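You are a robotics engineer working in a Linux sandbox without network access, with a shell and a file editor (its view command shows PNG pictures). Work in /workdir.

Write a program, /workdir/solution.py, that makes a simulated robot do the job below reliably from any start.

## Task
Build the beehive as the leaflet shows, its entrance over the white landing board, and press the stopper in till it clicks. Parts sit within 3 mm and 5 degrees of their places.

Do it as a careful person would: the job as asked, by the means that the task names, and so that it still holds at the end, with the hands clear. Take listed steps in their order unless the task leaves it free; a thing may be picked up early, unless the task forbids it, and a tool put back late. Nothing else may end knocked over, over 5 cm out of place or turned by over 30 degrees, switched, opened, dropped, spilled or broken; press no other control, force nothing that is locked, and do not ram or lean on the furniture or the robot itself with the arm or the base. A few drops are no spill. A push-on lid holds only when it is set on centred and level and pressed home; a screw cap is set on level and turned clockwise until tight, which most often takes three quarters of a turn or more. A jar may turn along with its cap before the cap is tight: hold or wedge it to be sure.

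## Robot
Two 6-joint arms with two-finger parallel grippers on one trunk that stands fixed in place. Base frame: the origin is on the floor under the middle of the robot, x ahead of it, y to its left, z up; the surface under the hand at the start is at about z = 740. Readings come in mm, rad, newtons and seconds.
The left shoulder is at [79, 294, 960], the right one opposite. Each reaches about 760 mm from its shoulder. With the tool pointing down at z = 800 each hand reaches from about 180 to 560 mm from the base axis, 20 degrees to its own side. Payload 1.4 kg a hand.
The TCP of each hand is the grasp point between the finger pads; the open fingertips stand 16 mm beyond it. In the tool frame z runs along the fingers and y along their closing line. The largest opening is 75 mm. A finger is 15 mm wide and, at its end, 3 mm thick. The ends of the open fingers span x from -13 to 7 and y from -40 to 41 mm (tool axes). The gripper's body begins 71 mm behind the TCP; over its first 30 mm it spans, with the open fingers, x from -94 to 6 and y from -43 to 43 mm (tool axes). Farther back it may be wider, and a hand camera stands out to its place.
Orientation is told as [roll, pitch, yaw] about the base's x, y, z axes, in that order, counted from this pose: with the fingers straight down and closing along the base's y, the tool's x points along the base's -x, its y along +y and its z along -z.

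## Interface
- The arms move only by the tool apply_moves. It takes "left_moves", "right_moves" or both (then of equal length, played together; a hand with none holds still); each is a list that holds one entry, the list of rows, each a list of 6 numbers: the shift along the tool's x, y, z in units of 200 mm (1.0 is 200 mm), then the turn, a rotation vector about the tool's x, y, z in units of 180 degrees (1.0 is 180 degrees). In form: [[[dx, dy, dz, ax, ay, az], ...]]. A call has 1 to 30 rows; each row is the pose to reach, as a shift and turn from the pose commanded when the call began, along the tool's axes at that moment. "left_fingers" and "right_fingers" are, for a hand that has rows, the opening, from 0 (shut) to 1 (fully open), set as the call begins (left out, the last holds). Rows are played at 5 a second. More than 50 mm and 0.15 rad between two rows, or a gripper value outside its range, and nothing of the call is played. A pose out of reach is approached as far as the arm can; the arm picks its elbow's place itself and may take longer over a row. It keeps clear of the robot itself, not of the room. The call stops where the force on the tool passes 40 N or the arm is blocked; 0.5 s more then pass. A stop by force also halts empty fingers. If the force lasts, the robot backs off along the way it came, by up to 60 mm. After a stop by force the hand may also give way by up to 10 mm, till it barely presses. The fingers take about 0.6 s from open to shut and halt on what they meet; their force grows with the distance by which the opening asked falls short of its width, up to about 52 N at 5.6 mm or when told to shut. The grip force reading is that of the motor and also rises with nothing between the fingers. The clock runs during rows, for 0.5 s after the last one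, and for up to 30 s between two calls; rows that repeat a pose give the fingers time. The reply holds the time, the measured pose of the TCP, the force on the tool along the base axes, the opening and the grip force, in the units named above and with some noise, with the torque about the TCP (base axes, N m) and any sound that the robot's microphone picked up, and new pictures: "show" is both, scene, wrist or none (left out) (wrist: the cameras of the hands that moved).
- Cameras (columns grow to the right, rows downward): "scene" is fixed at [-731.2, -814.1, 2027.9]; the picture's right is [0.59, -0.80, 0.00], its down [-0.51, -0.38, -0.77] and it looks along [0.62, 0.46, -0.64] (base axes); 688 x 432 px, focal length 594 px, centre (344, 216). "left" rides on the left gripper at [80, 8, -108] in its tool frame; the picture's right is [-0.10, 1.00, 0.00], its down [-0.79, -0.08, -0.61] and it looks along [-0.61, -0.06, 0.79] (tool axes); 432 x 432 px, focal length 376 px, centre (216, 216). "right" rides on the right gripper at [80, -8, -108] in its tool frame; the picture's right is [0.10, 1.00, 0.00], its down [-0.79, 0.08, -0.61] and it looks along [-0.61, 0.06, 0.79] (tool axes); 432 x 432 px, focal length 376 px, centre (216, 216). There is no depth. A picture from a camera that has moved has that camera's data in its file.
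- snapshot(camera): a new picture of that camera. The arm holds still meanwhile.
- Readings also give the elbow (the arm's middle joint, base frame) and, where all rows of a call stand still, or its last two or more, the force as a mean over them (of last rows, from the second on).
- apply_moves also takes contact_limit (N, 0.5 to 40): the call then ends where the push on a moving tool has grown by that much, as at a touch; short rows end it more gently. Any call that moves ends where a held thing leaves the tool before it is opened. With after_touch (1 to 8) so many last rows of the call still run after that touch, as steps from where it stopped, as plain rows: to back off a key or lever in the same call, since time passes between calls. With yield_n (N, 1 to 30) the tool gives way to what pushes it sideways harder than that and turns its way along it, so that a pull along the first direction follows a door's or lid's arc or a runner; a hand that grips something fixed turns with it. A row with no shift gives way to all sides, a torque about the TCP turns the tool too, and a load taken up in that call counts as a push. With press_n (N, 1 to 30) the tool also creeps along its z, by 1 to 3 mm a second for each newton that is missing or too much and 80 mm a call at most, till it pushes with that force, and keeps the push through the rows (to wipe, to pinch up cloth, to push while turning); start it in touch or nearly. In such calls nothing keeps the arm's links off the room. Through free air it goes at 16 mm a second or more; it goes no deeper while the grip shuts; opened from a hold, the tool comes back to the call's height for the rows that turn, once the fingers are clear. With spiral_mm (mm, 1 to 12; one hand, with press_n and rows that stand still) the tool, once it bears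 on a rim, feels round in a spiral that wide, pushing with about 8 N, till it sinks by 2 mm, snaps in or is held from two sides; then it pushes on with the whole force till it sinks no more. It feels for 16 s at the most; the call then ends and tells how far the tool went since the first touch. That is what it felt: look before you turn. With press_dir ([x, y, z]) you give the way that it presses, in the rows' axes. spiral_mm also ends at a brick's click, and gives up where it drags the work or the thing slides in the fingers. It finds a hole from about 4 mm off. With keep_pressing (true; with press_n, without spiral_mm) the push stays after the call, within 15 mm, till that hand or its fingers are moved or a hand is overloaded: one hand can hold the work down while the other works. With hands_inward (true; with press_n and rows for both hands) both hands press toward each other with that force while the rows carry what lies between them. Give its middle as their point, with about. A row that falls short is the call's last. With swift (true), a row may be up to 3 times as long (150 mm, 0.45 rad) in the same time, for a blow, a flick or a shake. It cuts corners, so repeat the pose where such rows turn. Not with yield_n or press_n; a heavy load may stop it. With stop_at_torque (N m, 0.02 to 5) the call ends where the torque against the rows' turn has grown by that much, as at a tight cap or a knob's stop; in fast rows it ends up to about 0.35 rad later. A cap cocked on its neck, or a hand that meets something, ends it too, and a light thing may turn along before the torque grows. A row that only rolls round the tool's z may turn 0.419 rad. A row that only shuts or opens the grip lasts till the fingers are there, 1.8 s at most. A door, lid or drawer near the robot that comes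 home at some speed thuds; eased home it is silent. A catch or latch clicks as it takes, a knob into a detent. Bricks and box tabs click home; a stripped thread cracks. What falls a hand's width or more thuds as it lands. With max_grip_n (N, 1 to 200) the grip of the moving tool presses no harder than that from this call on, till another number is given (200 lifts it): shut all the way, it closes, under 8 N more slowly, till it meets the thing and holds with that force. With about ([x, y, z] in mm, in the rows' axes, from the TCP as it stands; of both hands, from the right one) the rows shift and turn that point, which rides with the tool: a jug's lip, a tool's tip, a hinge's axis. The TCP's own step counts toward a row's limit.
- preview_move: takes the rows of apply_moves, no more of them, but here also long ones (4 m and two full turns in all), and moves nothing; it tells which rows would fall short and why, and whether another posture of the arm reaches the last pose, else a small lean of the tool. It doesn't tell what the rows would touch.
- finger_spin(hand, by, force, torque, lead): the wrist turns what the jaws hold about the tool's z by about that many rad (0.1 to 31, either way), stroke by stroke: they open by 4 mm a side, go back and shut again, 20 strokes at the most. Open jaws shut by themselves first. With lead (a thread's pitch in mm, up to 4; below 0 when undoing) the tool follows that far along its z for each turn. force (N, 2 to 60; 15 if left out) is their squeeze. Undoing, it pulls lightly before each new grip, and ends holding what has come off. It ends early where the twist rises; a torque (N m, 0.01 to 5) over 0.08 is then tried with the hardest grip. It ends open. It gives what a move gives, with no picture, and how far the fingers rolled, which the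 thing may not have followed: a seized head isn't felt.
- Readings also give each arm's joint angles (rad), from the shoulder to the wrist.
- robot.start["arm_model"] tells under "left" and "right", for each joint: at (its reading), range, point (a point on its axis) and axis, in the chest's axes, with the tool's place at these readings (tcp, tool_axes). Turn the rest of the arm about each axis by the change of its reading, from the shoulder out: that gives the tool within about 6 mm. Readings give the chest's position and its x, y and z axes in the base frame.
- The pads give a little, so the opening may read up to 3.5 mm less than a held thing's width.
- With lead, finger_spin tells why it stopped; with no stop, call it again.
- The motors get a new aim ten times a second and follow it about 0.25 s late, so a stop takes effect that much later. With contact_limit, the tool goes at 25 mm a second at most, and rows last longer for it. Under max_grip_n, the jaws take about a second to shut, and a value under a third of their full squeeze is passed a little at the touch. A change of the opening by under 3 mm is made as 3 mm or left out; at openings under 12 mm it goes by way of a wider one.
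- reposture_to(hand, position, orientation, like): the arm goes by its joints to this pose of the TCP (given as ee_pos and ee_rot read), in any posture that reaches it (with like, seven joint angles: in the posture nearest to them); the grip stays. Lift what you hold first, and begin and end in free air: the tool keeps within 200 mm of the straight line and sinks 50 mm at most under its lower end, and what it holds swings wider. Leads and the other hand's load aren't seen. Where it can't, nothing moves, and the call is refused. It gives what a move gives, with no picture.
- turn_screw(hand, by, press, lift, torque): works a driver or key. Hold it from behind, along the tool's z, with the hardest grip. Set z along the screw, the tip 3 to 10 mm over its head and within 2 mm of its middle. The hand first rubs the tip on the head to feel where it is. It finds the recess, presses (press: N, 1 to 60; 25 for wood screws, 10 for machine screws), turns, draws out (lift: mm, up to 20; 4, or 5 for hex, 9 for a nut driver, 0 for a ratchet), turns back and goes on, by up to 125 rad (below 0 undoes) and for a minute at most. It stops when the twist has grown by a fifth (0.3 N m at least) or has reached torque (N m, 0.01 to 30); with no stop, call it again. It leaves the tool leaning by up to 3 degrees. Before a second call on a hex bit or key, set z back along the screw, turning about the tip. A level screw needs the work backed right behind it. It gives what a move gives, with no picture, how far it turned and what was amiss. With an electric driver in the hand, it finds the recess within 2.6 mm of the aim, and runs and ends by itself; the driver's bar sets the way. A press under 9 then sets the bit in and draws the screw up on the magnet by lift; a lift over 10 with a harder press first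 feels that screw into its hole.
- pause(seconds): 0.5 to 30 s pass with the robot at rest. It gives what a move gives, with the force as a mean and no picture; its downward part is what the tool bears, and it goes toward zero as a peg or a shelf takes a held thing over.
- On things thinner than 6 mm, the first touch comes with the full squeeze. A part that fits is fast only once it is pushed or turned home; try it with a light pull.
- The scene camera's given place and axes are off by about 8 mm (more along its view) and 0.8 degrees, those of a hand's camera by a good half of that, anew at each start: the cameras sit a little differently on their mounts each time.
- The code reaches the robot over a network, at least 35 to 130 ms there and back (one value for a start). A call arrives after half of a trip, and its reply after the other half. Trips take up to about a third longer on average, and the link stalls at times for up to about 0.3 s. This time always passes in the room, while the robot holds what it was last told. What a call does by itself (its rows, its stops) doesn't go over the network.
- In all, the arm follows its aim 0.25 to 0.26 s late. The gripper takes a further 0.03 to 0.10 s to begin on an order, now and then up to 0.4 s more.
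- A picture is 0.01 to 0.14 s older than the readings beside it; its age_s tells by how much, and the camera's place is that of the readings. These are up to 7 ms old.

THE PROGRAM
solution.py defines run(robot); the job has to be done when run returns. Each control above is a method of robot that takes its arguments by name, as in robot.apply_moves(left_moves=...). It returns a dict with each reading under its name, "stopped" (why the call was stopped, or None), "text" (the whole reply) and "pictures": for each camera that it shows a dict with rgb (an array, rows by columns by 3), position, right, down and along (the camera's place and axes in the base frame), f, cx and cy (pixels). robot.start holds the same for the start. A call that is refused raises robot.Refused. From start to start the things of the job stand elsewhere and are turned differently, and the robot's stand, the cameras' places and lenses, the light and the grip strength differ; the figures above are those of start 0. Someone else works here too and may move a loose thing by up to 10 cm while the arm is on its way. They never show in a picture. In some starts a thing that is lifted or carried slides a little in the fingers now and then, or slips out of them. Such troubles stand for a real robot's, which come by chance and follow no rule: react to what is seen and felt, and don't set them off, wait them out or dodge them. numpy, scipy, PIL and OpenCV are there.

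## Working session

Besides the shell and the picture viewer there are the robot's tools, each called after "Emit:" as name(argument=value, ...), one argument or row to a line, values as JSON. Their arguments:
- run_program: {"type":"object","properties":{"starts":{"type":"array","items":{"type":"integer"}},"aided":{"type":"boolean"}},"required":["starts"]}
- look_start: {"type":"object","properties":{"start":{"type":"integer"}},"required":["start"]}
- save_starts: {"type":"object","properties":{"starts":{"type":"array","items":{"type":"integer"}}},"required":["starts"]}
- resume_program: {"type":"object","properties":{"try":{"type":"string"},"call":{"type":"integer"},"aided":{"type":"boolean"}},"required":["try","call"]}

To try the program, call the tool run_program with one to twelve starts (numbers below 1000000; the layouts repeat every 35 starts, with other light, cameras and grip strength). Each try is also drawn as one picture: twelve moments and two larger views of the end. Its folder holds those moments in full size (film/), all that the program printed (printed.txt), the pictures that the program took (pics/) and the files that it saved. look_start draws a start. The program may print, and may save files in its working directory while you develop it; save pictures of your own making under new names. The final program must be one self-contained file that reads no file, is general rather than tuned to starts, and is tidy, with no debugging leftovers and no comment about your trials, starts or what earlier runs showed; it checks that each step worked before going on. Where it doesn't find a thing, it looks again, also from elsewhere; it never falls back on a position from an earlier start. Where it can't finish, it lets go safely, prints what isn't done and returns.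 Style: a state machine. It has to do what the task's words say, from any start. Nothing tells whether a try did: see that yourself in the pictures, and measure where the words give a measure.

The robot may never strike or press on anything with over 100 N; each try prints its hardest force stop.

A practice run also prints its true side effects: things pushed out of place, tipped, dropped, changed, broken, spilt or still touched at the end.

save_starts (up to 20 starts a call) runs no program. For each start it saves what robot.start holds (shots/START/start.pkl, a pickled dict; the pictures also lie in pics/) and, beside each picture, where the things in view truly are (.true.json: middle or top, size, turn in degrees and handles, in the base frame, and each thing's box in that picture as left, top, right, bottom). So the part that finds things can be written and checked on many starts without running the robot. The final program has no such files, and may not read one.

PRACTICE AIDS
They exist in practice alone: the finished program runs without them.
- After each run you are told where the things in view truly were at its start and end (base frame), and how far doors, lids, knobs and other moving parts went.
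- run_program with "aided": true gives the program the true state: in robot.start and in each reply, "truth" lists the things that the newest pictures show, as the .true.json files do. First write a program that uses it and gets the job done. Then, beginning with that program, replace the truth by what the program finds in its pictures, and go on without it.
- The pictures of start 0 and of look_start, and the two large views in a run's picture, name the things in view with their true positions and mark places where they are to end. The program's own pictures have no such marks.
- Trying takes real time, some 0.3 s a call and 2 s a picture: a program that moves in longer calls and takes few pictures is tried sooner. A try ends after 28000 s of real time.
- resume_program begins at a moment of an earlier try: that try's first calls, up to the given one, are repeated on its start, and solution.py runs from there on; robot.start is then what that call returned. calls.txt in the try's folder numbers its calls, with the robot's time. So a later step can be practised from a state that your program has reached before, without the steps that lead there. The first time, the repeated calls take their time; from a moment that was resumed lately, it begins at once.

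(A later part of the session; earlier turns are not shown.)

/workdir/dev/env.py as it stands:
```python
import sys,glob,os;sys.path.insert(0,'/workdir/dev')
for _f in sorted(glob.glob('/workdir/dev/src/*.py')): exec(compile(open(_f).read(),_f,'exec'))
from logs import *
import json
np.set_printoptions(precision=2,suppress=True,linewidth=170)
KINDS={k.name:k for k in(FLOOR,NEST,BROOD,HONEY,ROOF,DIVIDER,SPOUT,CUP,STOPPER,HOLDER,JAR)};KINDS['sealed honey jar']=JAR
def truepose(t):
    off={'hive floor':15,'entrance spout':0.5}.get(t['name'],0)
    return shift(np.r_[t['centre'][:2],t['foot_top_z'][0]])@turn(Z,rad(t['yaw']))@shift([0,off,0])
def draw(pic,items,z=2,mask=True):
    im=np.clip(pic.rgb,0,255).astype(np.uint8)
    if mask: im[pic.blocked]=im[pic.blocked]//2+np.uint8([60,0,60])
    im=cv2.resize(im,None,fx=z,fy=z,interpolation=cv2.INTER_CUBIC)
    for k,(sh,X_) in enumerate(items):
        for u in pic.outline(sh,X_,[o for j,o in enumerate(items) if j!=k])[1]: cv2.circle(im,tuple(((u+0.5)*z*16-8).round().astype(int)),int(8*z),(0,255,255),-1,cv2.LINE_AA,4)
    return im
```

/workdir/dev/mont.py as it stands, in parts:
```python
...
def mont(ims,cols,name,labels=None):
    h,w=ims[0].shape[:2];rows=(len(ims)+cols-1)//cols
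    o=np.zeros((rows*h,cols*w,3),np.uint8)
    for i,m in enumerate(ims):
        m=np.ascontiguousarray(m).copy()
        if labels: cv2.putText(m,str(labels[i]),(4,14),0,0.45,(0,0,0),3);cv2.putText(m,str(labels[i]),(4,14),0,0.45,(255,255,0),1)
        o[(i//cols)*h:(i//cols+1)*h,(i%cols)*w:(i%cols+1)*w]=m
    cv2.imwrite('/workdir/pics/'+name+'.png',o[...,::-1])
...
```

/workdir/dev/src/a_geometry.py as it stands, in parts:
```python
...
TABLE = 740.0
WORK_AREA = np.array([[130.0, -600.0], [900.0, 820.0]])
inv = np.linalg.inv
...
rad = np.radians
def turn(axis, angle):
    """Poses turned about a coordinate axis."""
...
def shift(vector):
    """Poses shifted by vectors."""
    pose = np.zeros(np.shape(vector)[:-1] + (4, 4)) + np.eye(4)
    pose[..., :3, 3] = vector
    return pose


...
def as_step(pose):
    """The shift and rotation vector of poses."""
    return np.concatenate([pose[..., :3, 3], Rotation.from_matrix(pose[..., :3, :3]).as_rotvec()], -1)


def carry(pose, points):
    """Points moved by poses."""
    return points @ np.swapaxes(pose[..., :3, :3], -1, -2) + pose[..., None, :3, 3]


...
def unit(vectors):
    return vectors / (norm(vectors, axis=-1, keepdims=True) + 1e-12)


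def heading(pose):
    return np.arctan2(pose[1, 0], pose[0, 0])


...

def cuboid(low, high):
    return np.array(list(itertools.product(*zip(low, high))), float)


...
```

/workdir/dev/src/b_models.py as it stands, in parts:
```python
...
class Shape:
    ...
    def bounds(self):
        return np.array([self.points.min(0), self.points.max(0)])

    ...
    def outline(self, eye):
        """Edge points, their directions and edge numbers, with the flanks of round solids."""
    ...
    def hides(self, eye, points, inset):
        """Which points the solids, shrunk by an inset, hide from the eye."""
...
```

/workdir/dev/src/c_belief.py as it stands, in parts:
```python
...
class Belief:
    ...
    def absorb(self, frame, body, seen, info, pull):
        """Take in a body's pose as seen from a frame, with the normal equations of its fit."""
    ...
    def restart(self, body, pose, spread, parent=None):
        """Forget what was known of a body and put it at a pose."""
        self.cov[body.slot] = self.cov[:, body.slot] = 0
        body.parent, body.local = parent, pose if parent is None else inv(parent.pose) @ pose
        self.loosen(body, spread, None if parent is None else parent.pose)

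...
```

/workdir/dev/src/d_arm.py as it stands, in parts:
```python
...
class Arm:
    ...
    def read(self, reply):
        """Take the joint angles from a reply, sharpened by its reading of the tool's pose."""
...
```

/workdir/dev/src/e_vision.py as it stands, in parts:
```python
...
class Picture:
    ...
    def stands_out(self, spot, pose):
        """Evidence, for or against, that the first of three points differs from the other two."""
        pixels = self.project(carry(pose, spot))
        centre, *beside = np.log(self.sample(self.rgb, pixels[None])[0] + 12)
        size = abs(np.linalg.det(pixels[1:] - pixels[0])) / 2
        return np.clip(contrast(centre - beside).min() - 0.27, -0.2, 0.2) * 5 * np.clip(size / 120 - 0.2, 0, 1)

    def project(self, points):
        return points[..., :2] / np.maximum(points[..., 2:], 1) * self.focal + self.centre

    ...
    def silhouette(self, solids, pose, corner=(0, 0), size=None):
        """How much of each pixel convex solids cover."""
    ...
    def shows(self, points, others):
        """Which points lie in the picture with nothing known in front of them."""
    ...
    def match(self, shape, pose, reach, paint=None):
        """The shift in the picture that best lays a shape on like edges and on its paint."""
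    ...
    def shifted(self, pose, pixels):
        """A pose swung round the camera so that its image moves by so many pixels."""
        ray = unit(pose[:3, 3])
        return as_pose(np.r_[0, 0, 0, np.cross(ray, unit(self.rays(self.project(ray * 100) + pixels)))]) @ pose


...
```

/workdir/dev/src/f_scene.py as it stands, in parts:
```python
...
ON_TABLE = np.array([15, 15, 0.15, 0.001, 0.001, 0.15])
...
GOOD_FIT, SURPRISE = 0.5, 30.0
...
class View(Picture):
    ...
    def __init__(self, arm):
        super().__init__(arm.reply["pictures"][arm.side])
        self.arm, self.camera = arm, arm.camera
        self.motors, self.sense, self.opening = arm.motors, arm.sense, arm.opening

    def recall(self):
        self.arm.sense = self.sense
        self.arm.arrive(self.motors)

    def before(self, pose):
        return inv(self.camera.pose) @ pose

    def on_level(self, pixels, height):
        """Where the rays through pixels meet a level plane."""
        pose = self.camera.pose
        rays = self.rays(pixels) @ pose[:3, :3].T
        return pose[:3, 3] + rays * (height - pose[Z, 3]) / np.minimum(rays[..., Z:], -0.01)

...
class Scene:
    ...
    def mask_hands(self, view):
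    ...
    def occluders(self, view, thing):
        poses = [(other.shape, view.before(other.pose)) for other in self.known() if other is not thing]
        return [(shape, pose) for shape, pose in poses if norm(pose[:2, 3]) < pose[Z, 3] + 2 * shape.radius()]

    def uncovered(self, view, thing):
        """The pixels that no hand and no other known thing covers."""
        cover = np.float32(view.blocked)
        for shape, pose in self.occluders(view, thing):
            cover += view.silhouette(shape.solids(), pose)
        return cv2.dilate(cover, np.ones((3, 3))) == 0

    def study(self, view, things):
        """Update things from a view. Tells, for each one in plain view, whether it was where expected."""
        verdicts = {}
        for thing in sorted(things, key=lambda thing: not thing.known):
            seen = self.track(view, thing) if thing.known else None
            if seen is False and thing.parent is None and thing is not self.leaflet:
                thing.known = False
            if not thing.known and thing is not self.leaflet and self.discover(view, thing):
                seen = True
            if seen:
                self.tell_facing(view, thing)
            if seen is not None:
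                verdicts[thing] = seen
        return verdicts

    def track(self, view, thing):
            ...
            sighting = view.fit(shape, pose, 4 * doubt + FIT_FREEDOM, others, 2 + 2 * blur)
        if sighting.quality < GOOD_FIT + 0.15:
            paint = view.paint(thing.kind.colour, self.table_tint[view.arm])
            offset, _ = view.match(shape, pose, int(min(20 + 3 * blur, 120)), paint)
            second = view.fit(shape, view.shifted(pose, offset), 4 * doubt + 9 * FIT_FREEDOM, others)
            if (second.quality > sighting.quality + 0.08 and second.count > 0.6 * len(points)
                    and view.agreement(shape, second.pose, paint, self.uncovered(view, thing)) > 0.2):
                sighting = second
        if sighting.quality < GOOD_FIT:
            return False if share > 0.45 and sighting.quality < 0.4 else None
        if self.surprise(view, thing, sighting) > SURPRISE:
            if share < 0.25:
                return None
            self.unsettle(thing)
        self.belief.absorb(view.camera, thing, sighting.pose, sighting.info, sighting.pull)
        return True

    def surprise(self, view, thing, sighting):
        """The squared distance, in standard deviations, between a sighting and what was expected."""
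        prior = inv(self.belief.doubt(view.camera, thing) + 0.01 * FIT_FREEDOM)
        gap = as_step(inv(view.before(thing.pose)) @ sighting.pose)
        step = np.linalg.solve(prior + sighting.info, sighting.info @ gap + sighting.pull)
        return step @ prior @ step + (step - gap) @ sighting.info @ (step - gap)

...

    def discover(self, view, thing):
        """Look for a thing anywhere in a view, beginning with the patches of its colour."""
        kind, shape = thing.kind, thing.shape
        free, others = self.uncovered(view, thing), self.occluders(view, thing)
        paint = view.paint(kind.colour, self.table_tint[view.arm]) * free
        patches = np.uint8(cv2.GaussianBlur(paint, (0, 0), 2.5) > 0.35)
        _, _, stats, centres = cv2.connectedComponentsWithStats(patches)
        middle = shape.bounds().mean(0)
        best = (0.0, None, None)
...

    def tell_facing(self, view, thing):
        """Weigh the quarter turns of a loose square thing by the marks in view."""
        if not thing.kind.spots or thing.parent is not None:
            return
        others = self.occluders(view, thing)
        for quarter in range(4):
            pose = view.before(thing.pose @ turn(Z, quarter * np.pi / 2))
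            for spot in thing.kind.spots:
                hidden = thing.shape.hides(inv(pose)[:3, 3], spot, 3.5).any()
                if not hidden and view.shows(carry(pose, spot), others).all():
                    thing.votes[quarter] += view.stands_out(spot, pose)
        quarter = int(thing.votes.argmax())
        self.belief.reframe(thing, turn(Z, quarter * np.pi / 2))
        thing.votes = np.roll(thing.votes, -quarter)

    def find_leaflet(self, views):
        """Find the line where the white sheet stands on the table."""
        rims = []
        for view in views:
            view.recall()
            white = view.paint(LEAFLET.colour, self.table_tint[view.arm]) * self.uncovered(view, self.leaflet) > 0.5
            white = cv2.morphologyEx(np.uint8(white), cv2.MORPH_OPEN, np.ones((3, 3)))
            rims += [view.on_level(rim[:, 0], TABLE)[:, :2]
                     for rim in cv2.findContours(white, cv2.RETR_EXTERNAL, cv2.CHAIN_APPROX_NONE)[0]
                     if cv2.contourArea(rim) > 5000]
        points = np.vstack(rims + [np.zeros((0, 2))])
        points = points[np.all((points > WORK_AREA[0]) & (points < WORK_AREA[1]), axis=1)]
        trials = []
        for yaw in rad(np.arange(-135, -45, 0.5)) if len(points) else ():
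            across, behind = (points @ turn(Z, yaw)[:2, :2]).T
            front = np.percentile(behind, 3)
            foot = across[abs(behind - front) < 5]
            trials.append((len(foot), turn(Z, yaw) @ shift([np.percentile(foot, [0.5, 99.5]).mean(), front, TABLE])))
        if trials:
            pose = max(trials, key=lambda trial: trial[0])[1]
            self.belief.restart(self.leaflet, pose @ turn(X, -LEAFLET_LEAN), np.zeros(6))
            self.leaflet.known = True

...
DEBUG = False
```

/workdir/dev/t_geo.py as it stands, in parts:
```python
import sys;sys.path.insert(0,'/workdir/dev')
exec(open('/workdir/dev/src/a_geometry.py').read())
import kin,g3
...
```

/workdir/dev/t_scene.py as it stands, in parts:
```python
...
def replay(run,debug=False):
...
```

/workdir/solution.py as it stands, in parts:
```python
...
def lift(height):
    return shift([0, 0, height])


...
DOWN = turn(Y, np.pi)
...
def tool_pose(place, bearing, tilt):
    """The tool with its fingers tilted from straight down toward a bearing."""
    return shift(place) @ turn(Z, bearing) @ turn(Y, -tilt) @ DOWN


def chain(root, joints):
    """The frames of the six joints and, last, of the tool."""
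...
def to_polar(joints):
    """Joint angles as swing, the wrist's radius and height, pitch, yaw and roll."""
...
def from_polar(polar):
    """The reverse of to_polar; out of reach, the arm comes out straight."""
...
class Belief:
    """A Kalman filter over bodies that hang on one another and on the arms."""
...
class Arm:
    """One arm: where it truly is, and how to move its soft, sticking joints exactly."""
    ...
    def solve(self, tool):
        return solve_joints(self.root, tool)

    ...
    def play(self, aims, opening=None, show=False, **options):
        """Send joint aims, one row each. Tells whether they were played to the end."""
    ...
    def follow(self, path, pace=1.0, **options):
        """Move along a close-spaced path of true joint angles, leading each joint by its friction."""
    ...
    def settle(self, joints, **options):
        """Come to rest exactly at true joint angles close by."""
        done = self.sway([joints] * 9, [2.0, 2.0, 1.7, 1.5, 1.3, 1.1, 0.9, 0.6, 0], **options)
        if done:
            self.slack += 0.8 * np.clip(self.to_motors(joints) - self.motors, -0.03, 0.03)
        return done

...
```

View /workdir/pics/m.png

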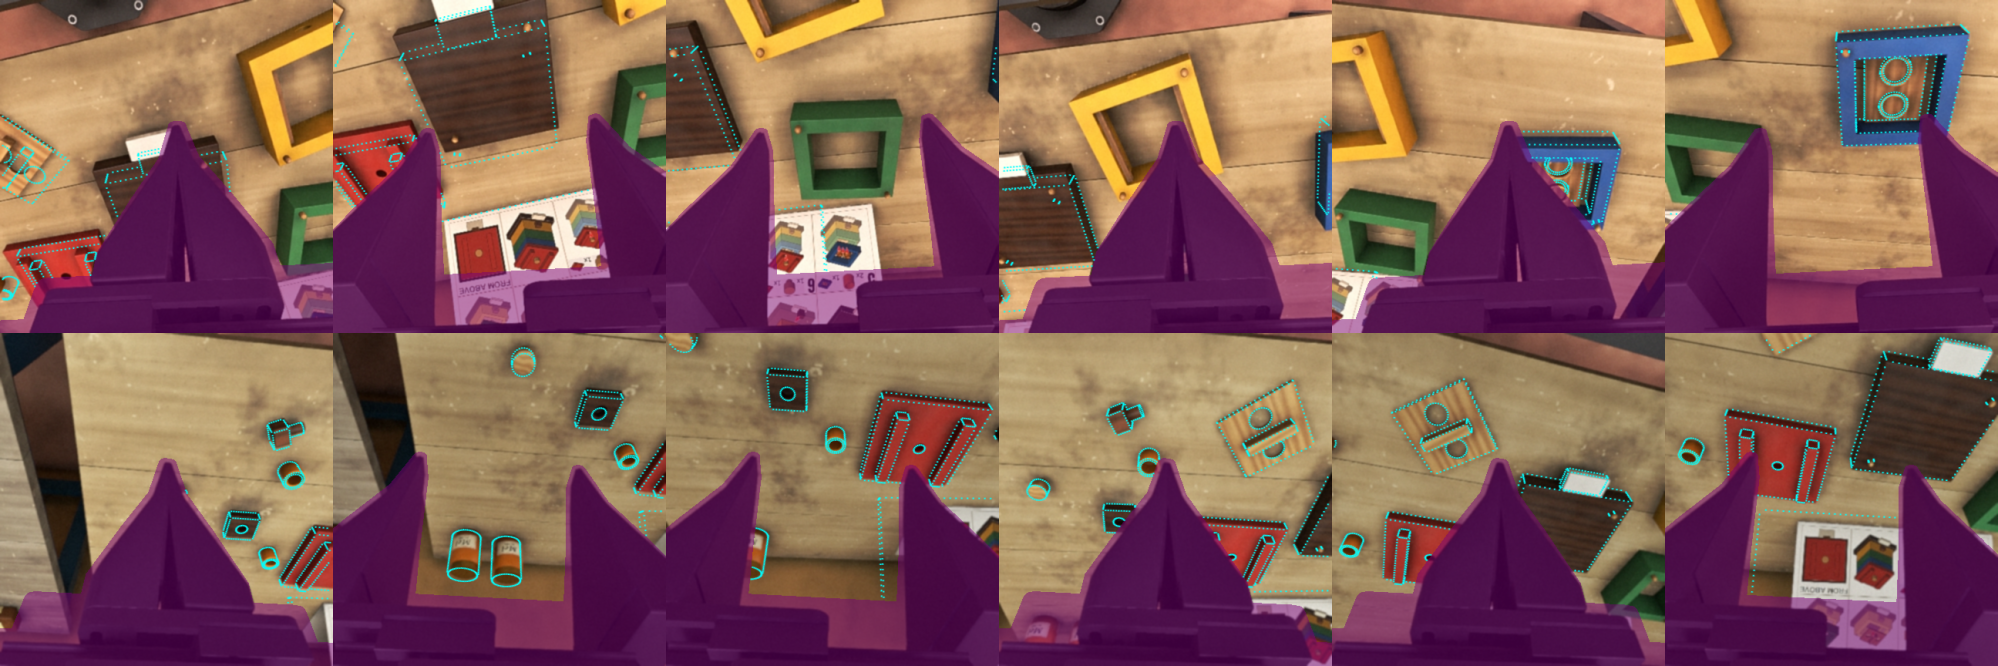

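```bash
cd /workdir; python3 - <<'EOF'
p='/workdir/dev/src/f_scene.py';s=open(p).read()
a=s.index("    def discover(self, view, thing):");b=s.index("    def tell_facing")
s=s[:a]+'''    def discover(self, view, thing, strictness):
        """Look for a thing anywhere in a view, beginning with the patches of its colour."""
        shape, middle = thing.shape, thing.shape.bounds().mean(0)
        free, others = self.uncovered(view, thing), self.occluders(view, thing)
        paint = view.paint(thing.kind.colour, self.table_tint[view.arm]) * free
        _, _, stats, centres = cv2.connectedComponentsWithStats(np.uint8(cv2.GaussianBlur(paint, (0, 0), 2.5) > 0.3))
        finds = []
        for patch in np.argsort(-stats[1:, cv2.CC_STAT_AREA])[:10] + 1:
            place = view.on_level(centres[patch], TABLE + middle[Z])
            area = view.silhouette(shape.hulls, view.before(shift(place - middle))).sum() + 1
            if not (in_work_area(place) and 0.2 < stats[patch, cv2.CC_STAT_AREA] / area < 2.2):
                continue
            self.belief.restart(thing, shift(place - middle), ON_TABLE)
            for pose in self.likely_poses(view, thing, paint, int(0.5 * area ** 0.5) + 4):
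                self.lay_down(view, thing, pose)
                doubt = self.belief.doubt(view.camera, thing)
                sighting = view.fit(shape, pose, doubt, others, 2.5 + area ** 0.5 / 30)
                if sighting.quality > 0.35:
                    sighting = view.fit(shape, sighting.pose, doubt, others, 4)
                share = sighting.count / (len(view.outline(shape, sighting.pose)[0]) + 1)
                agreement = view.agreement(shape, sighting.pose, paint, free)
                self.lay_down(view, thing, sighting.pose)
                DEBUG and print('     try', thing.kind.name, place.round(), 'q %.2f share %.2f agree %.2f' % (sighting.quality, share, agreement), round(self.surprise(view, thing, sighting)) if sighting.count else '')
                if (sighting.quality > 0.58 + strictness and share > 0.5 + strictness and agreement > 0.25
                        and self.surprise(view, thing, sighting) < SURPRISE):
                    finds.append((sighting.quality + 0.3 * agreement, sighting))
        if not finds:
            return False
        sighting = max(finds, key=lambda find: find[0])[1]
        self.lay_down(view, thing, sighting.pose)
        self.belief.absorb(view.camera, thing, sighting.pose, sighting.info, sighting.pull)
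        thing.known, thing.votes = True, np.zeros(4)
        return True

    def lay_down(self, view, thing, seen):
        """Start a thing afresh on the table, where it looks most like a pose before the camera."""
        middle = thing.shape.bounds().mean(0)
        place = view.on_level(view.project(carry(seen, middle[None])[0]), TABLE + middle[Z])
        self.belief.restart(thing, shift(place) @ turn(Z, heading(view.camera.pose @ seen)) @ shift(-middle), ON_TABLE)

    def likely_poses(self, view, thing, paint, reach):
        """The few turns and distances of a thing that match the picture best."""
        middle, turns, trials = thing.shape.bounds().mean(0), thing.kind.turns, []
        centre = view.before(thing.pose) @ shift(middle)
        sight = unit(centre[:3, 3])
        level = self.belief.doubt(view.camera, thing)[Z, Z] ** 0.5 / abs(sight @ centre[:3, Z])
        for nearer in (-1.3 * level, 0, 1.3 * level) if level * reach > 0.01 * centre[Z, 3] * 100 else (0,):
            for yaw in np.arange(0, 2 * np.pi / turns, rad(12)) if turns else [0.0]:
                pose = shift(nearer * sight) @ centre @ turn(Z, yaw) @ shift(-middle)
                offset, score = view.match(thing.shape, pose, reach, paint)
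                trials.append((score, view.shifted(pose, offset)))
        return [pose for _, pose in sorted(trials, key=lambda trial: -trial[0])[:4]]

'''+s[b:]
s=s.replace("level * reach > 0.01 * centre[Z, 3] * 100","level * reach > centre[Z, 3]")
s=s.replace('''    def study(self, view, things):''','''    def study(self, view, things, strictness=0.0):''')
s=s.replace('''        verdicts = {}
        for thing in sorted(things, key=lambda thing: not thing.known):
''','''        for thing in sorted(things, key=lambda thing: not thing.known):
            if view.verdicts.get(thing):
                continue
''')
s=s.replace("self.discover(view, thing):","self.discover(view, thing, strictness):")
s=s.replace('''            if seen is not None:
                verdicts[thing] = seen
        return verdicts
''','''            view.verdicts[thing] = seen
''')
s=s.replace('''"""Update things from a view. Tells, for each one in plain view, whether it was where expected."""''','''"""Update things from a view, and note in the view which of them were found there."""''')
s=s.replace('''arm.motors, arm.sense, arm.opening
''','''arm.motors, arm.sense, arm.opening
        self.verdicts = {}
''')
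s=s.replace('''        for view in views:
            view.recall()
            self.mask_hands(view)
            self.study(view, self.large)
        self.find_leaflet(views)
        for view in views:
            view.recall()
            self.study(view, self.small)
''','''        for view in views:
            view.recall()
            self.mask_hands(view)
        for things, strictness in ((self.large, 0.15), (self.large, 0.0), (self.small, 0.15), (self.small, 0.0)):
            if things is self.small and not self.leaflet.known:
                self.find_leaflet(views)
            for view in views:
                view.recall()
                self.study(view, things, strictness)
''')
s=s.replace('''        points = points[np.all((points > WORK_AREA[0]) & (points < WORK_AREA[1]), axis=1)]
''','''        points = points[in_work_area(points)]
''')
open(p,'w').write(s)
p='/workdir/dev/src/a_geometry.py';s=open(p).read()
s=s.replace('''def cuboid(''','''def in_work_area(points):
    return np.all((points[..., :2] > WORK_AREA[0]) & (points[..., :2] < WORK_AREA[1]), axis=-1)


def cuboid(''')
open(p,'w').write(s)
EOF
cd dev; export OMP_NUM_THREADS=1; python3 t_scene.py 011_start{1,6,12,13} > /tmp/a & python3 t_scene.py 011_start{18,19,28,33} > /tmp/b; wait; cat /tmp/a /tmp/b
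```

```text
011_start1 10s flo(-2,7,1°) yello:LOST gre(-5,9,0°) blu(1,17,1°)? roo(2,6,1°) leaf [711. 171. 872.] -91 | [([734.0, 161.0, 873.0], -91.0)] jar(32,8,-0°) jar(49,95,-0°) hol(6,3,1°) div(1,3,1°) spo(2,10,1°) cup(7,6,-0°) cup(23,6,0°) sto(5,2,-0°)
011_start6 24s flo(-8,28,4°) yello:LOST gre(-24,36,4°) blu(-47,24,4°)? roo(5,32,4°) leaf [745. 208. 872.] -84 | [] seale:notruth[ 861. -423.] seale:LOST hol(19,27,4°) div(4,18,3°) spo(16,16,5°) cup(15,20,-0°) cup(16,31,-0°) sto(26,22,0°)
011_start12 13s flo(-2,7,1°) yello:LOST gre(-7,7,1°) blu(-10,9,1°) roo(2,4,1°) leaf [699. 139. 872.] -88 | [([724.0, 132.0, 873.0], -89.0)] jar(29,4,-0°) jar(48,94,-0°) hol(6,1,1°) div(-1,3,1°) spo(2,4,-1°) cup(8,4,-0°) cup(4,2,0°) sto(2,1,-0°)
011_start13 12s flo(-8,12,2°) yel(-18,14,3°)? gre(-16,19,3°) blu(-24,19,2°)? roo(2,15,2°) leaf [709.  21. 872.] -83 | [([733.0, 0.0, 873.0], -86.0)] seale:notruth[ 787. -497.] seale:LOST hol(9,12,2°) div(4,8,2°) spo(12,15,3°) cup(10,18,-0°) cup(16,15,0°) sto(9,20,-0°)
011_start18 7s flo(4,3,0°) yel(3,4,0°)? gre(3,5,-0°)? blu(3,5,0°)? roo(7,1,0°) leaf [664. 128. 872.] -86 | [([683.0, 114.0, 873.0], -87.0)] jar(25,-1,-0°) seale:LOST hol(7,-1,0°) brood:LOST spo(6,2,-1°) cup(6,-2,0°) cup(6,0,-0°) sto(8,2,0°)
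011_start19 19s flo(4,-21,-3°)? yel(20,-15,-4°)? gre(19,-27,-4°) blu(35,-18,-4°)? roo(-10,-27,-4°) leaf [652.  43. 872.] -98 | [([670.0, 81.0, 873.0], -95.0)] jar(8,40,0°) seale:LOST hol(-23,-23,-4°) div(-18,-15,-4°) spo(-5,-17,-4°) cup(-16,-40,-0°) cup(-9,-10,0°) sto(-28,-29,0°)
011_start28 12s flo(-6,-4,-2°) yello:LOST gre(1,-10,-2°) blu(7,-6,-2°)? roo(-9,-13,-2°) leaf [691.  20. 872.] -96 | [([725.0, 96.0, 873.0], -95.0)] jar(8,65,0°) jar(-4,-24,0°) hol(-15,-11,-2°) div(-10,-5,-2°) spo(-15,-4,-3°) cup(-11,-18,-0°) cup(-16,-12,-0°) sto(-2,-8,-0°)
011_start33 9s flo(-3,-8,-2°) yel(1,-3,-91°)? gre(2,-9,-2°)? blu(8,-7,-1°)? roo(-8,-11,-2°) leaf [657.  71. 872.] -86 | [([681.0, 91.0, 873.0], -84.0)] seale:LOST seale:LOST hol(-14,-9,-1°) div(-9,-4,-1°) spo(-17,-10,-2°) cup(-12,-12,-0°) cup(-11,-3,0°) sto(-12,-6,0°)
```

```bash
cd /workdir; python3 - <<'EOF'
p='/workdir/dev/src/f_scene.py';s=open(p).read()
s=s.replace('''        if sighting.quality < GOOD_FIT:
            return False if''','''        DEBUG and print('   track', thing.kind.name, 'blur %.1f share %.2f q %.2f n %d' % (blur, share, sighting.quality, sighting.count), round(self.surprise(view, thing, sighting)) if sighting.count else '')
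        if sighting.quality < GOOD_FIT:
            return False if''')
s=s.replace('''        quarter = int(thing.votes.argmax())
''','''        DEBUG and print('   votes', thing.kind.name, thing.votes)
        quarter = int(thing.votes.argmax())
''')
s=s.replace('''        for thing in sorted(things, key''','''        DEBUG and print('view', view.arm.side, view.arm.pose[:3, 3].round())
        for thing in sorted(things, key''')
open(p,'w').write(s)
EOF
cd dev; export OMP_NUM_THREADS=1; python3 t_scene.py 011_start1 | grep -E "view|yellow|track (blue|green|hive)|votes" | head -70 | cut -c1-100
```

```text
view left [233. 110. 985.]
   votes hive floor [ 1.   0.   0.  -0.8]
view left [ 345.  113. 1007.]
view left [ 359.  340. 1007.]
   votes green brood box [0. 0. 0. 0.]
view left [223. 338. 992.]
   track hive floor blur 5.4 share 0.75 q 0.81 n 179 19
   votes hive floor [ 1.04  0.    0.04 -0.8 ]
   track green brood box blur 1.5 share 0.44 q 0.96 n 115 13
   votes green brood box [0. 0. 0. 0.]
     try yellow nest box [251. 373. 765.] q 0.66 share 0.97 agree 0.77 55
     try yellow nest box [251. 373. 765.] q 0.65 share 0.97 agree 0.77 57
     try yellow nest box [251. 373. 765.] q 0.50 share 0.96 agree 0.77 53
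     try yellow nest box [251. 373. 765.] q 0.54 share 0.97 agree 0.77 52
view left [212. 521. 992.]
   track green brood box blur 2.3 share 0.80 q 0.88 n 215 2
   votes green brood box [ 0.95 -0.58  0.95 -0.58]
     try yellow nest box [255. 401. 765.] q 0.39 share 0.51 agree 0.60 205
     try yellow nest box [255. 401. 765.] q 0.37 share 0.54 agree 0.60 209
     try yellow nest box [255. 401. 765.] q 0.26 share 0.63 agree 0.71 327
     try yellow nest box [255. 401. 765.] q 0.32 share 0.57 agree 0.72 304
view left [ 315.  540. 1008.]
   track green brood box blur 2.0 share 0.67 q 0.87 n 177 4
   votes green brood box [ 0.95 -0.58  0.95 -0.58]
     try yellow nest box [331. 405. 765.] q 0.09 share 0.31 agree -0.06 35
     try yellow nest box [331. 405. 765.] q 0.13 share 0.28 agree -0.07 35
     try yellow nest box [331. 405. 765.] q 0.10 share 0.25 agree 0.01 29
     try yellow nest box [331. 405. 765.] q 0.10 share 0.25 agree 0.01 29
   votes blue honey box [0. 0. 0. 0.]
view right [ 224. -430.  986.]
view right [ 372. -432. 1004.]
view right [ 370. -248. 1003.]
view right [ 232. -251.  987.]
view right [224. -71. 991.]
   track hive floor blur 3.1 share 0.77 q 0.83 n 176 11
   votes hive floor [ 1.23 -1.18 -0.46 -1.28]
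   track green brood box blur 0.5 share 0.20 q 0.94 n 51 1
   votes green brood box [ 1.11 -0.58  1.11 -0.58]
view right [ 326.  -68. 1012.]
   track hive floor blur 2.7 share 0.41 q 0.85 n 98 3
   votes hive floor [ 1.23 -1.89 -1.46 -1.28]
view left [233. 117. 989.]
   track green brood box blur 2.2 share 0.23 q 0.96 n 69 3
   votes green brood box [ 1.11 -0.58  1.11 -0.58]
view left [ 348.  118. 1006.]
   track hive floor blur 1.9 share 0.30 q 0.97 n 62 3
   votes hive floor [ 1.23 -2.53 -2.19 -1.28]
   track green brood box blur 0.5 share 0.18 q 0.95 n 51 11
   votes green brood box [ 1.11 -0.58  1.11 -0.58]
view left [ 364.  346. 1006.]
   track hive floor blur 2.1 share 0.29 q 0.97 n 66 1
   votes hive floor [ 1.23 -2.53 -3.19 -1.28]
   track blue honey box blur 1.0 share 0.23 q 0.89 n 98 3
   votes blue honey box [0. 0. 0. 0.]
view left [231. 344. 994.]
   track blue honey box blur 1.8 share 0.37 q 0.84 n 151 6
   votes blue honey box [0. 0. 0. 0.]
     try yellow nest box [250. 374. 765.] q 0.66 share 0.97 agree 0.77 51
     try yellow nest box [250. 374. 765.] q 0.65 share 0.97 agree 0.77 53
     try yellow nest box [250. 374. 765.] q 0.47 share 0.95 agree 0.76 52
     try yellow nest box [250. 374. 765.] q 0.43 share 0.94 agree 0.75 49
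view left [211. 522. 992.]
   track blue honey box blur 1.8 share 0.51 q 0.78 n 232 68
   votes blue honey box [ 0.   -0.53  0.   -0.53]
     try yellow nest box [262. 404. 765.] q 0.43 share 0.54 agree 0.65 125
     try yellow nest box [262. 404. 765.] q 0.43 share 0.54 agree 0.65 132
     try yellow nest box [262. 404. 765.] q 0.27 share 0.64 agree 0.60 167
     try yellow nest box [262. 404. 765.] q 0.32 share 0.57 agree 0.73 218
view left [ 315.  542. 1009.]
     try yellow nest box [335. 405. 765.] q 0.09 share 0.31 agree -0.07 47
```

View /workdir/pics/m.png

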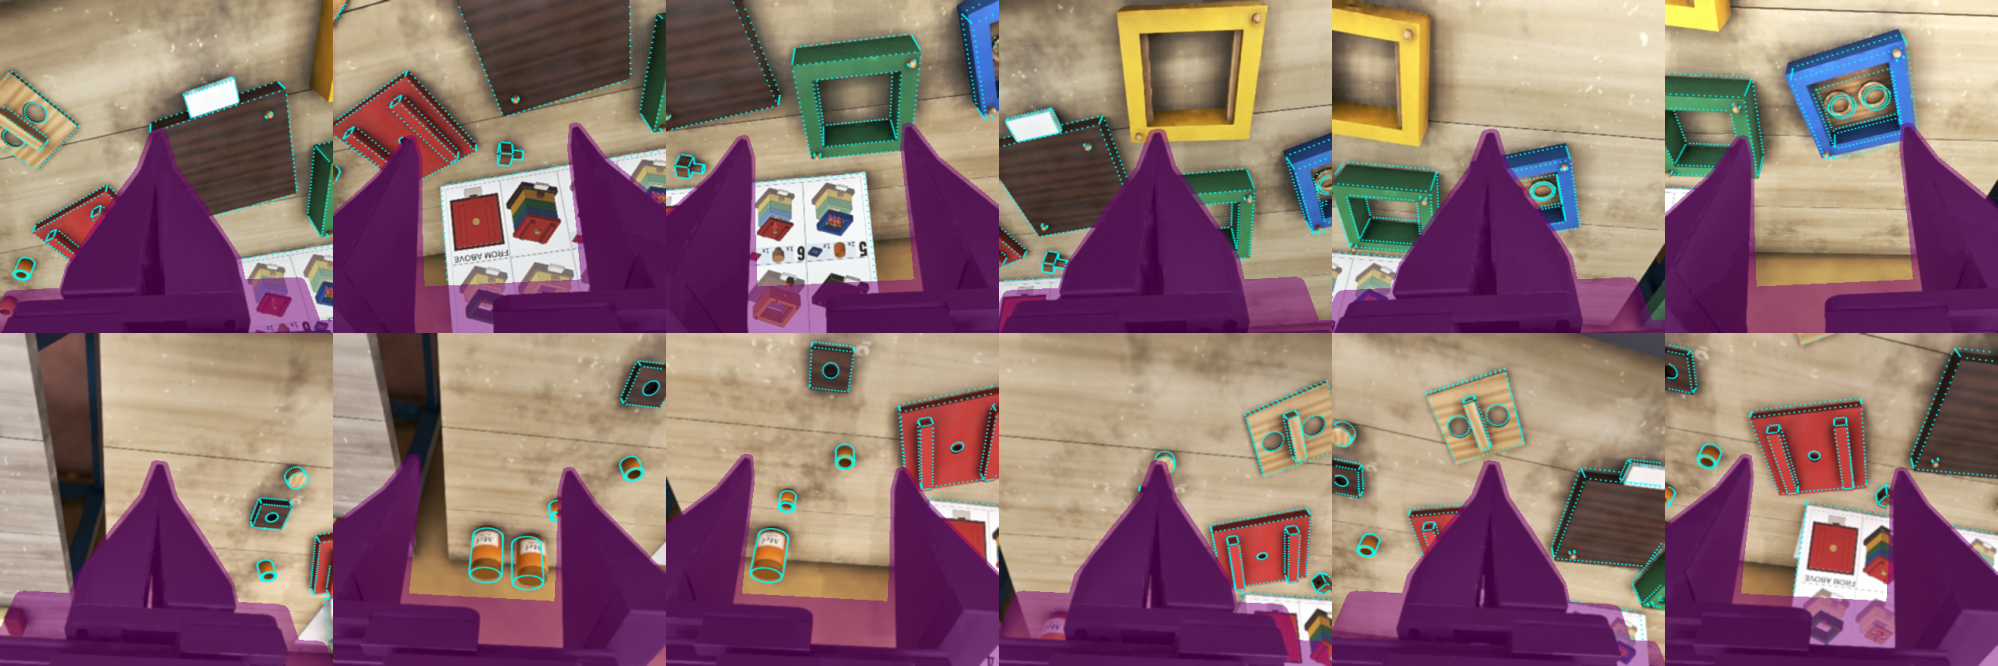

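```bash
cd /workdir/dev; cat > t_y.py <<'EOF'
from t_scene import *
sc,views=replay('011_start1')
ims=[]
v=views[3];v.recall()
th=sc.things[1]
for q in (0,1):
    P=shift([263,369,740])@turn(Z,rad(-95+90*q));sc.belief.restart(th,P,ON_TABLE)
    s=v.fit(th.shape,v.before(P),sc.belief.doubt(v.camera,th),[],6);print(s.quality,sc.surprise(v,th,s),as_step(inv(P)@v.camera.pose@s.pose))
    ims.append(draw(v,[(th.shape,s.pose)],z=3)[:700,400:1100])
v=views[2];v.recall();th=sc.things[2]
for q in range(2):
    pose=v.before(th.pose@turn(Z,q*np.pi/2))
    for spot in th.kind.spots: print(th.shape.hides(inv(pose)[:3,3],spot,3.5),v.shows(carry(pose,spot),[]),v.stands_out(spot,pose))
v=views[5];v.recall();th=sc.things[3];ims.append(draw(v,[(th.shape,v.before(th.pose))],z=3)[:700,400:1100])
mont([cv2.resize(i,(660,660)) for i in ims],3,'m')
EOF
python3 t_y.py
```

```text
011_start1 12s flo(-2,7,1°) yello:LOST gre(-5,9,0°) blu(1,17,1°)? roo(2,6,1°) leaf [711. 171. 872.] -91 | [([734.0, 161.0, 873.0], -91.0)] jar(32,8,-0°) jar(49,95,-0°) hol(6,3,1°) div(1,3,1°) spo(2,10,1°) cup(7,6,-0°) cup(23,6,0°) sto(5,2,-0°)
0.7633433291540205 8.280090932243823 [-1.28 -1.89  2.34  0.    0.    0.01]
0.6050083300036463 8.297685453870212 [-1.99  1.26  2.3   0.   -0.    0.01]
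[ True False False] [ True  True  True] 0.8390168496532604
[ True False False] [ True  True  True] 1.0
[ True False False] [False False  True] -0.6317314075490155
[ True False False] [ True  True  True] -1.0
```

View /workdir/pics/m.png

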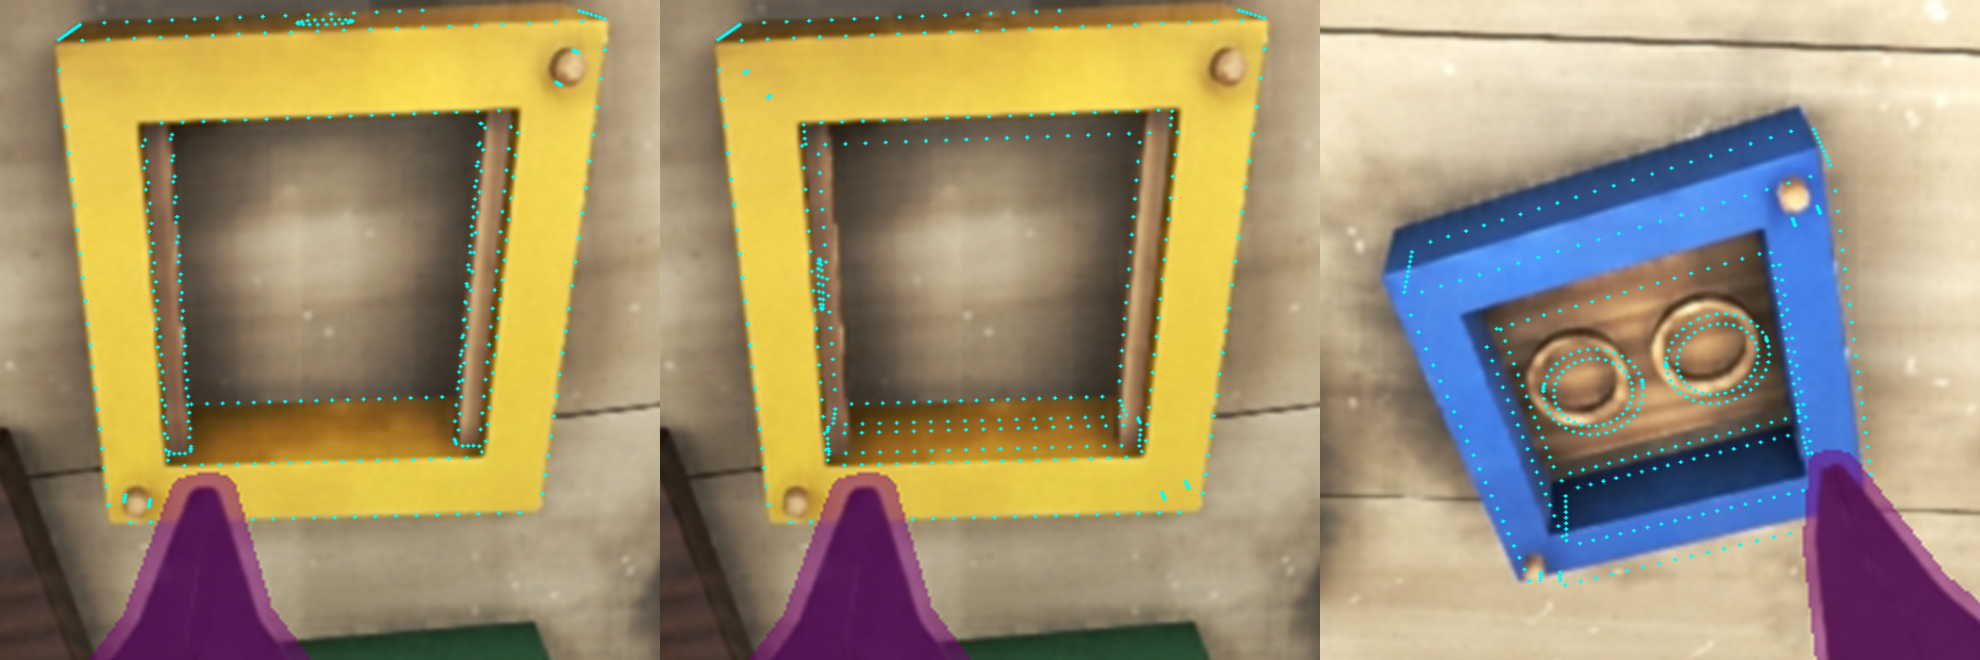

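```bash
cd /workdir; sed -i 's/hidden = thing.shape.hides(inv(pose)\[:3, 3\], spot, 3.5).any()/hidden = thing.shape.hides(inv(pose)[:3, 3], spot[1:], 0.5).any()/' dev/src/f_scene.py
cat > dev/x_lag.py <<'EOF'
SURVEY={'left':[(235,110,985,-0.1,-3),(350,110,1005,-0.1,8),(370,340,1005,0,8),(235,340,985,0,-3),(215,520,985,0.2,0),(320,540,1005,0.15,8)]}
def line(a,b,n=30): return from_polar(np.linspace(to_polar(a),to_polar(b),n))
def run(robot):
    B=Belief();arms=[Arm(robot,s,B) for s in('left','right')]
    a=arms[1];a.follow(line(a.joints,a.solve(tool_pose([225,-430,985],0,0))))
    a=arms[0]
    for x,y,z,b,t in SURVEY[a.side]:
        q=a.solve(tool_pose([x,y,z],b,rad(t)));a.follow(line(a.joints,q),opening=75 if t>5 else 0,show=True)
        p1=a.reply['pictures']['left'];m1=a.motors;P1=a.pose
        a.play([a.aim]*3,show=True);p2=a.reply['pictures']['left']
        g=[np.float32(p['rgb'][:200].mean(2)) for p in(p1,p2)]
        print('age',p1.get('age_s'),'shift',np.round(cv2.phaseCorrelate(*g,cv2.createHanningWindow((432,200),cv2.CV_32F))[0],2),'motors',(a.motors-m1)*1000,(a.pose-P1)[:3,3])
    # force stop behaviour
    q=a.solve(tool_pose([230,-20,800],-0.5,0));a.follow(line(a.joints,a.solve(tool_pose([230,-20,985],-0.5,0))),opening=0);a.follow(line(a.joints,q));a.settle(q);a.settle(q)
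    print(a.pose[:3,3],a.reply['left_ft_force']);print(a.reply['text'])
    P=a.pose.copy();c0=a.command.copy()
    ok=a.follow([a.solve(lift(-d)@P) for d in np.linspace(0,80,30)],pace=0.2,contact_limit=8)
    print(ok,a.pose[:3,3],a.reply['text']);
    for i in range(2):
        a.play([a.aim]*3);print(a.pose[:3,3],a.reply['left_ft_force'],(a.motors-a.aim)*1000)
    q=a.solve(P);a.follow(line(a.joints,q));print(a.pose[:3,3],P[:3,3],(a.motors-q)*1000,a.slack*1000)
    for i in range(2): a.settle(q);print(a.pose[:3,3],(a.motors-q)*1000,a.slack*1000)
    ok=a.follow([a.solve(lift(-d)@P) for d in np.linspace(0,80,30)],pace=0.1)
    print(ok,a.pose[:3,3],a.reply['text']);
    a.follow(line(a.joints,q));print(a.pose[:3,3],P[:3,3],(a.motors-q)*1000,a.slack*1000)
    for i in range(2): a.settle(q);print(a.pose[:3,3],(a.motors-q)*1000,a.slack*1000)
EOF
cat dev/src/*.py dev/x_lag.py dev/harness.py > solution.py
```

```text
(no output)
```

Emit:
run_program(
  starts=[6],
  aided=true,
)

```text
start 6: the program ran to its end; ended at 51 s after 27 calls; force stops 0; side effects: none; picture: runs/012_start6/film.png
truly, at the start (base frame, mm): hive floor middle [422.0, 96.0, 759.0], turned -90.0 degrees; yellow nest box middle [310.0, 301.0, 770.0], turned -77.0 degrees; entrance spout middle [296.0, -283.0, 753.0], turned 24.0 degrees; brood divider middle [312.0, -102.0, 752.0], turned 37.0 degrees; green brood box middle [542.0, 332.0, 770.0], turned 176.0 degrees; blue honey box middle [405.0, 589.0, 763.0], turned 7.0 degrees; feeder cup middle [359.0, -254.0, 753.0], turned -71.0 degrees; feeder cup middle [539.0, -227.0, 753.0], turned 141.0 degrees; red hive roof middle [543.0, -100.0, 758.0], turned -92.0 degrees; vent stopper middle [411.0, -406.0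, 753.0], turned 122.0 degrees; stopper holder middle [470.0, -295.0, 748.0], turned -90.0 degrees
truly, at the end (base frame, mm): hive floor middle [422.0, 96.0, 759.0], turned -90.0 degrees; yellow nest box middle [310.0, 301.0, 770.0], turned -77.0 degrees; entrance spout middle [296.0, -283.0, 753.0], turned 24.0 degrees; brood divider middle [312.0, -102.0, 752.0], turned 37.0 degrees; green brood box middle [542.0, 332.0, 770.0], turned 176.0 degrees; blue honey box middle [405.0, 589.0, 763.0], turned 7.0 degrees; feeder cup middle [359.0, -254.0, 753.0], turned -71.0 degrees; feeder cup middle [539.0, -227.0, 753.0], turned 141.0 degrees; red hive roof middle [543.0, -100.0, 758.0], turned -92.0 degrees; vent stopper middle [411.0, -406.0, 753.0], turned 122.0 degrees; stopper holder middle [470.0, -295.0, 748.0], turned -90.0 degrees
[222.65 -10.16 810.8 ] [ -3.23 -15.59  -9.96  75.19   1.93   2.75] [   1.55  133.94   76.14 -168.78   -0.53    0.27]
real 45 cpu 0 sim 51.3 calls 28 pics 15 began 18:55:31
```

```bash
cd /workdir; cat $(ls -d runs/* | tail -1)/out.txt | grep -v -E "^(right_|chest|left_elbow|left_joint|left_grip|left_finger|left_ee_rot|truth)" | cut -c1-250
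```

```text
age 0.018 shift [-0.54  2.03] motors [ 0.37 -1.49  3.84  0.14  0.31 -0.33] [-0.64  0.76 -0.43]
age 0.028 shift [ 0.09 -1.14] motors [ 0.09  0.15 -2.18 -0.05  0.52  0.89] [ 0.46 -0.18  0.48]
age 0.048 shift [0.02 0.02] motors [-0.49  0.4  -0.14  0.48  0.76  0.69] [-0.07 -0.07 -0.08]
age 0.035 shift [0.22 1.48] motors [0.93 1.35 0.58 0.57 0.15 0.08] [-0.28  0.14 -0.3 ]
age 0.035 shift [-0.04  0.04] motors [ 0.02 -0.32  0.08  0.31  0.02  0.01] [-0.07 -0.07  0.07]
age 0.025 shift [ 0.12 -0.16] motors [-0.4  -0.07  0.08  0.07 -0.12  0.23] [ 0.08 -0.15  0.  ]
[229.69 -19.88 800.54] [0.9, -1.6, -0.8]
clock: 29.7
left_ee_pos: [229.7, -19.8, 800.5]
left_ft_force: [0.9, -1.6, -0.8]
left_ft_torque: [0.02, 0.06, 0.0]
left joints allow a turn about the tool's z of: [1.571, -1.571]
True [229.02 -20.01 760.53] clock: 32.4
left_ee_pos: [229.0, -19.9, 760.6]
left_ft_force: [-1.4, 0.9, 2.4]
left_ft_torque: [0.05, 0.07, 0.01]
left hand out of reach, approached as far as the arm can: row 7 (row 7: the arm would meet the robot's body; short by 7.0 mm and 0.0 rad)
left joints allow a turn about the tool's z of: [1.222, -1.571]
[228.94 -20.01 760.45] [0.6, -0.1, 1.4] [  -2.64 -111.16  -21.04  121.93   -3.39    0.79]
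[228.95 -19.92 760.37] [-0.2, 0.5, 1.5] [  -2.7  -111.02  -20.9   121.86   -2.9     0.81]
[231.34 -21.04 831.  ] [229.69 -19.88 800.54] [  1.75 -44.03 -60.41 108.39   0.59  -1.8 ] [  1.05  33.79  23.48 -36.78   2.77   0.01]
[228.76 -15.96 818.87] [  2.9  -25.89 -33.98  83.3    0.57  -3.45] [ -1.27  54.51  47.48 -60.78   2.32   2.77]
[223.23  -8.75 808.89] [  0.5  -20.69   6.17  57.82   0.84   0.02] [ -1.67  71.06  42.54 -84.78   1.65   2.75]
True [221.49  -8.02 756.63] clock: 45.1
left_ee_pos: [221.5, -8.0, 756.7]
left_ft_force: [-0.4, -0.6, 0.4]
left_ft_torque: [0.1, 0.03, 0.03]
left hand out of reach, approached as far as the arm can: row 17 (row 17: the arm would meet the robot's body; short by 4.0 mm and 0.0 rad)
left joints allow a turn about the tool's z of: [1.222, 0.0]
[233.84 -23.34 829.24] [229.69 -19.88 800.54] [  3.19 -20.98 -89.87 124.25   2.22  -5.11] [  -1.67  101.65   44.18 -120.78    1.65    2.75]
[227.22 -16.18 821.25] [ -0.8  -24.77 -44.83 101.23   0.79   0.36] [  -1.03  121.47   68.18 -144.78    1.02    2.47]
[222.65 -10.16 810.8 ] [ -3.23 -15.59  -9.96  75.19   1.93   2.75] [   1.55  133.94   76.14 -168.78   -0.53    0.27]
real 45 cpu 0 sim 51.3 calls 28 pics 15 began 18:55:31
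```

```bash
cd /workdir; cat > dev/x_lag.py <<'EOF'
import re
def line(a,b,n=30): return from_polar(np.linspace(to_polar(a),to_polar(b),n))
def prev(robot,a,poses):
    rows=as_step(inv(a.command)@np.array(poses))/np.repeat([200,np.pi],3)
    return robot.preview_move(right_moves=[rows.tolist()])
def run(robot):
    B=Belief();arms=[Arm(robot,s,B) for s in('left','right')]
    a=arms[1];a.follow(line(a.joints,a.solve(tool_pose([330,-200,985],0,0))))
    res=[]
    for y,z,b,t in [(-100,765,0,0),(-100,765,0.9,0),(-100,765,0,-20),(-100,765,0,15),(-100,765,0.9,30),(-100,765,1.57,0),(-200,765,1.57,0),(-200,765,0,0),(-200,800,0,0),(-200,815,0,0),(-200,830,0,0),(-100,740,0,0),(0,765,0.9,0),(0,765,1.57,15),(-470,765,-0.5,0),(-520,765,-0.5,0),(-100,985,0,0),(0,985,0.5,0),(-100,765,2.4,0),(-60,765,1.57,30)]:
        xs=np.arange(330,100,-8.)
        r=prev(robot,a,[tool_pose([x,y,z],b,rad(t)) for x in xs]);m=re.search(r'row (\d+): ([^;]*); short by ([\d.]+) mm',r['text'])
        if not res: print(r['text'],r.keys())
        res.append(r['text']);print(y,z,b,t,m and (xs[int(m[1])-1]+float(m[3]),m[2]))
    f=lambda:(a.pose[:3,3],(a.motors-a.aim)*1000,a.reply['right_ft_force'])
    q=a.solve(tool_pose([300,-480,800],-0.5,0));a.follow(line(a.joints,a.solve(tool_pose([300,-480,985],-0.5,0))),opening=0);a.follow(line(a.joints,q));a.settle(q);a.settle(q)
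    print(f(),a.slack*1000)
    P=a.pose.copy()
    ok=a.follow([a.solve(lift(-d)@P) for d in np.linspace(0,80,30)],pace=0.2,contact_limit=8)
    print(ok,f(),[l for l in a.reply['text'].split('\n') if not re.match('(left|right)_|chest',l)]);
    for i in range(2):
        a.play([a.aim]*3);print(f())
    a.follow(line(a.joints,q));print(f(),(a.motors-q)*1000,a.slack*1000)
    for i in range(2): a.settle(q);print(f(),(a.motors-q)*1000,a.slack*1000)
    ok=a.follow([a.solve(lift(-d)@P) for d in np.linspace(0,70,30)],pace=0.1)
    print(ok,f(),[l for l in a.reply['text'].split('\n') if not re.match('(left|right)_|chest',l)]);
    a.play([a.aim]*3);print(f())
    a.follow(line(a.joints,q));print(f(),(a.motors-q)*1000,a.slack*1000)
    for i in range(2): a.settle(q);print(f(),(a.motors-q)*1000,a.slack*1000)
    T=chain(a.root,q)[-1]
    r=robot.reposture_to(hand='right',position=T[:3,3].tolist(),orientation=Rotation.from_matrix(T[:3,:3]@DOWN[:3,:3].T).as_euler('xyz').tolist());a.read(r);a.command=T;a.aim=q;print(r['text'][:400],f())
    a.slack*=0
    for i in range(3): a.settle(q);print(f(),(a.motors-q)*1000,a.slack*1000)
EOF
cat dev/src/*.py dev/x_lag.py dev/harness.py > solution.py
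```

```text
(no output)
```

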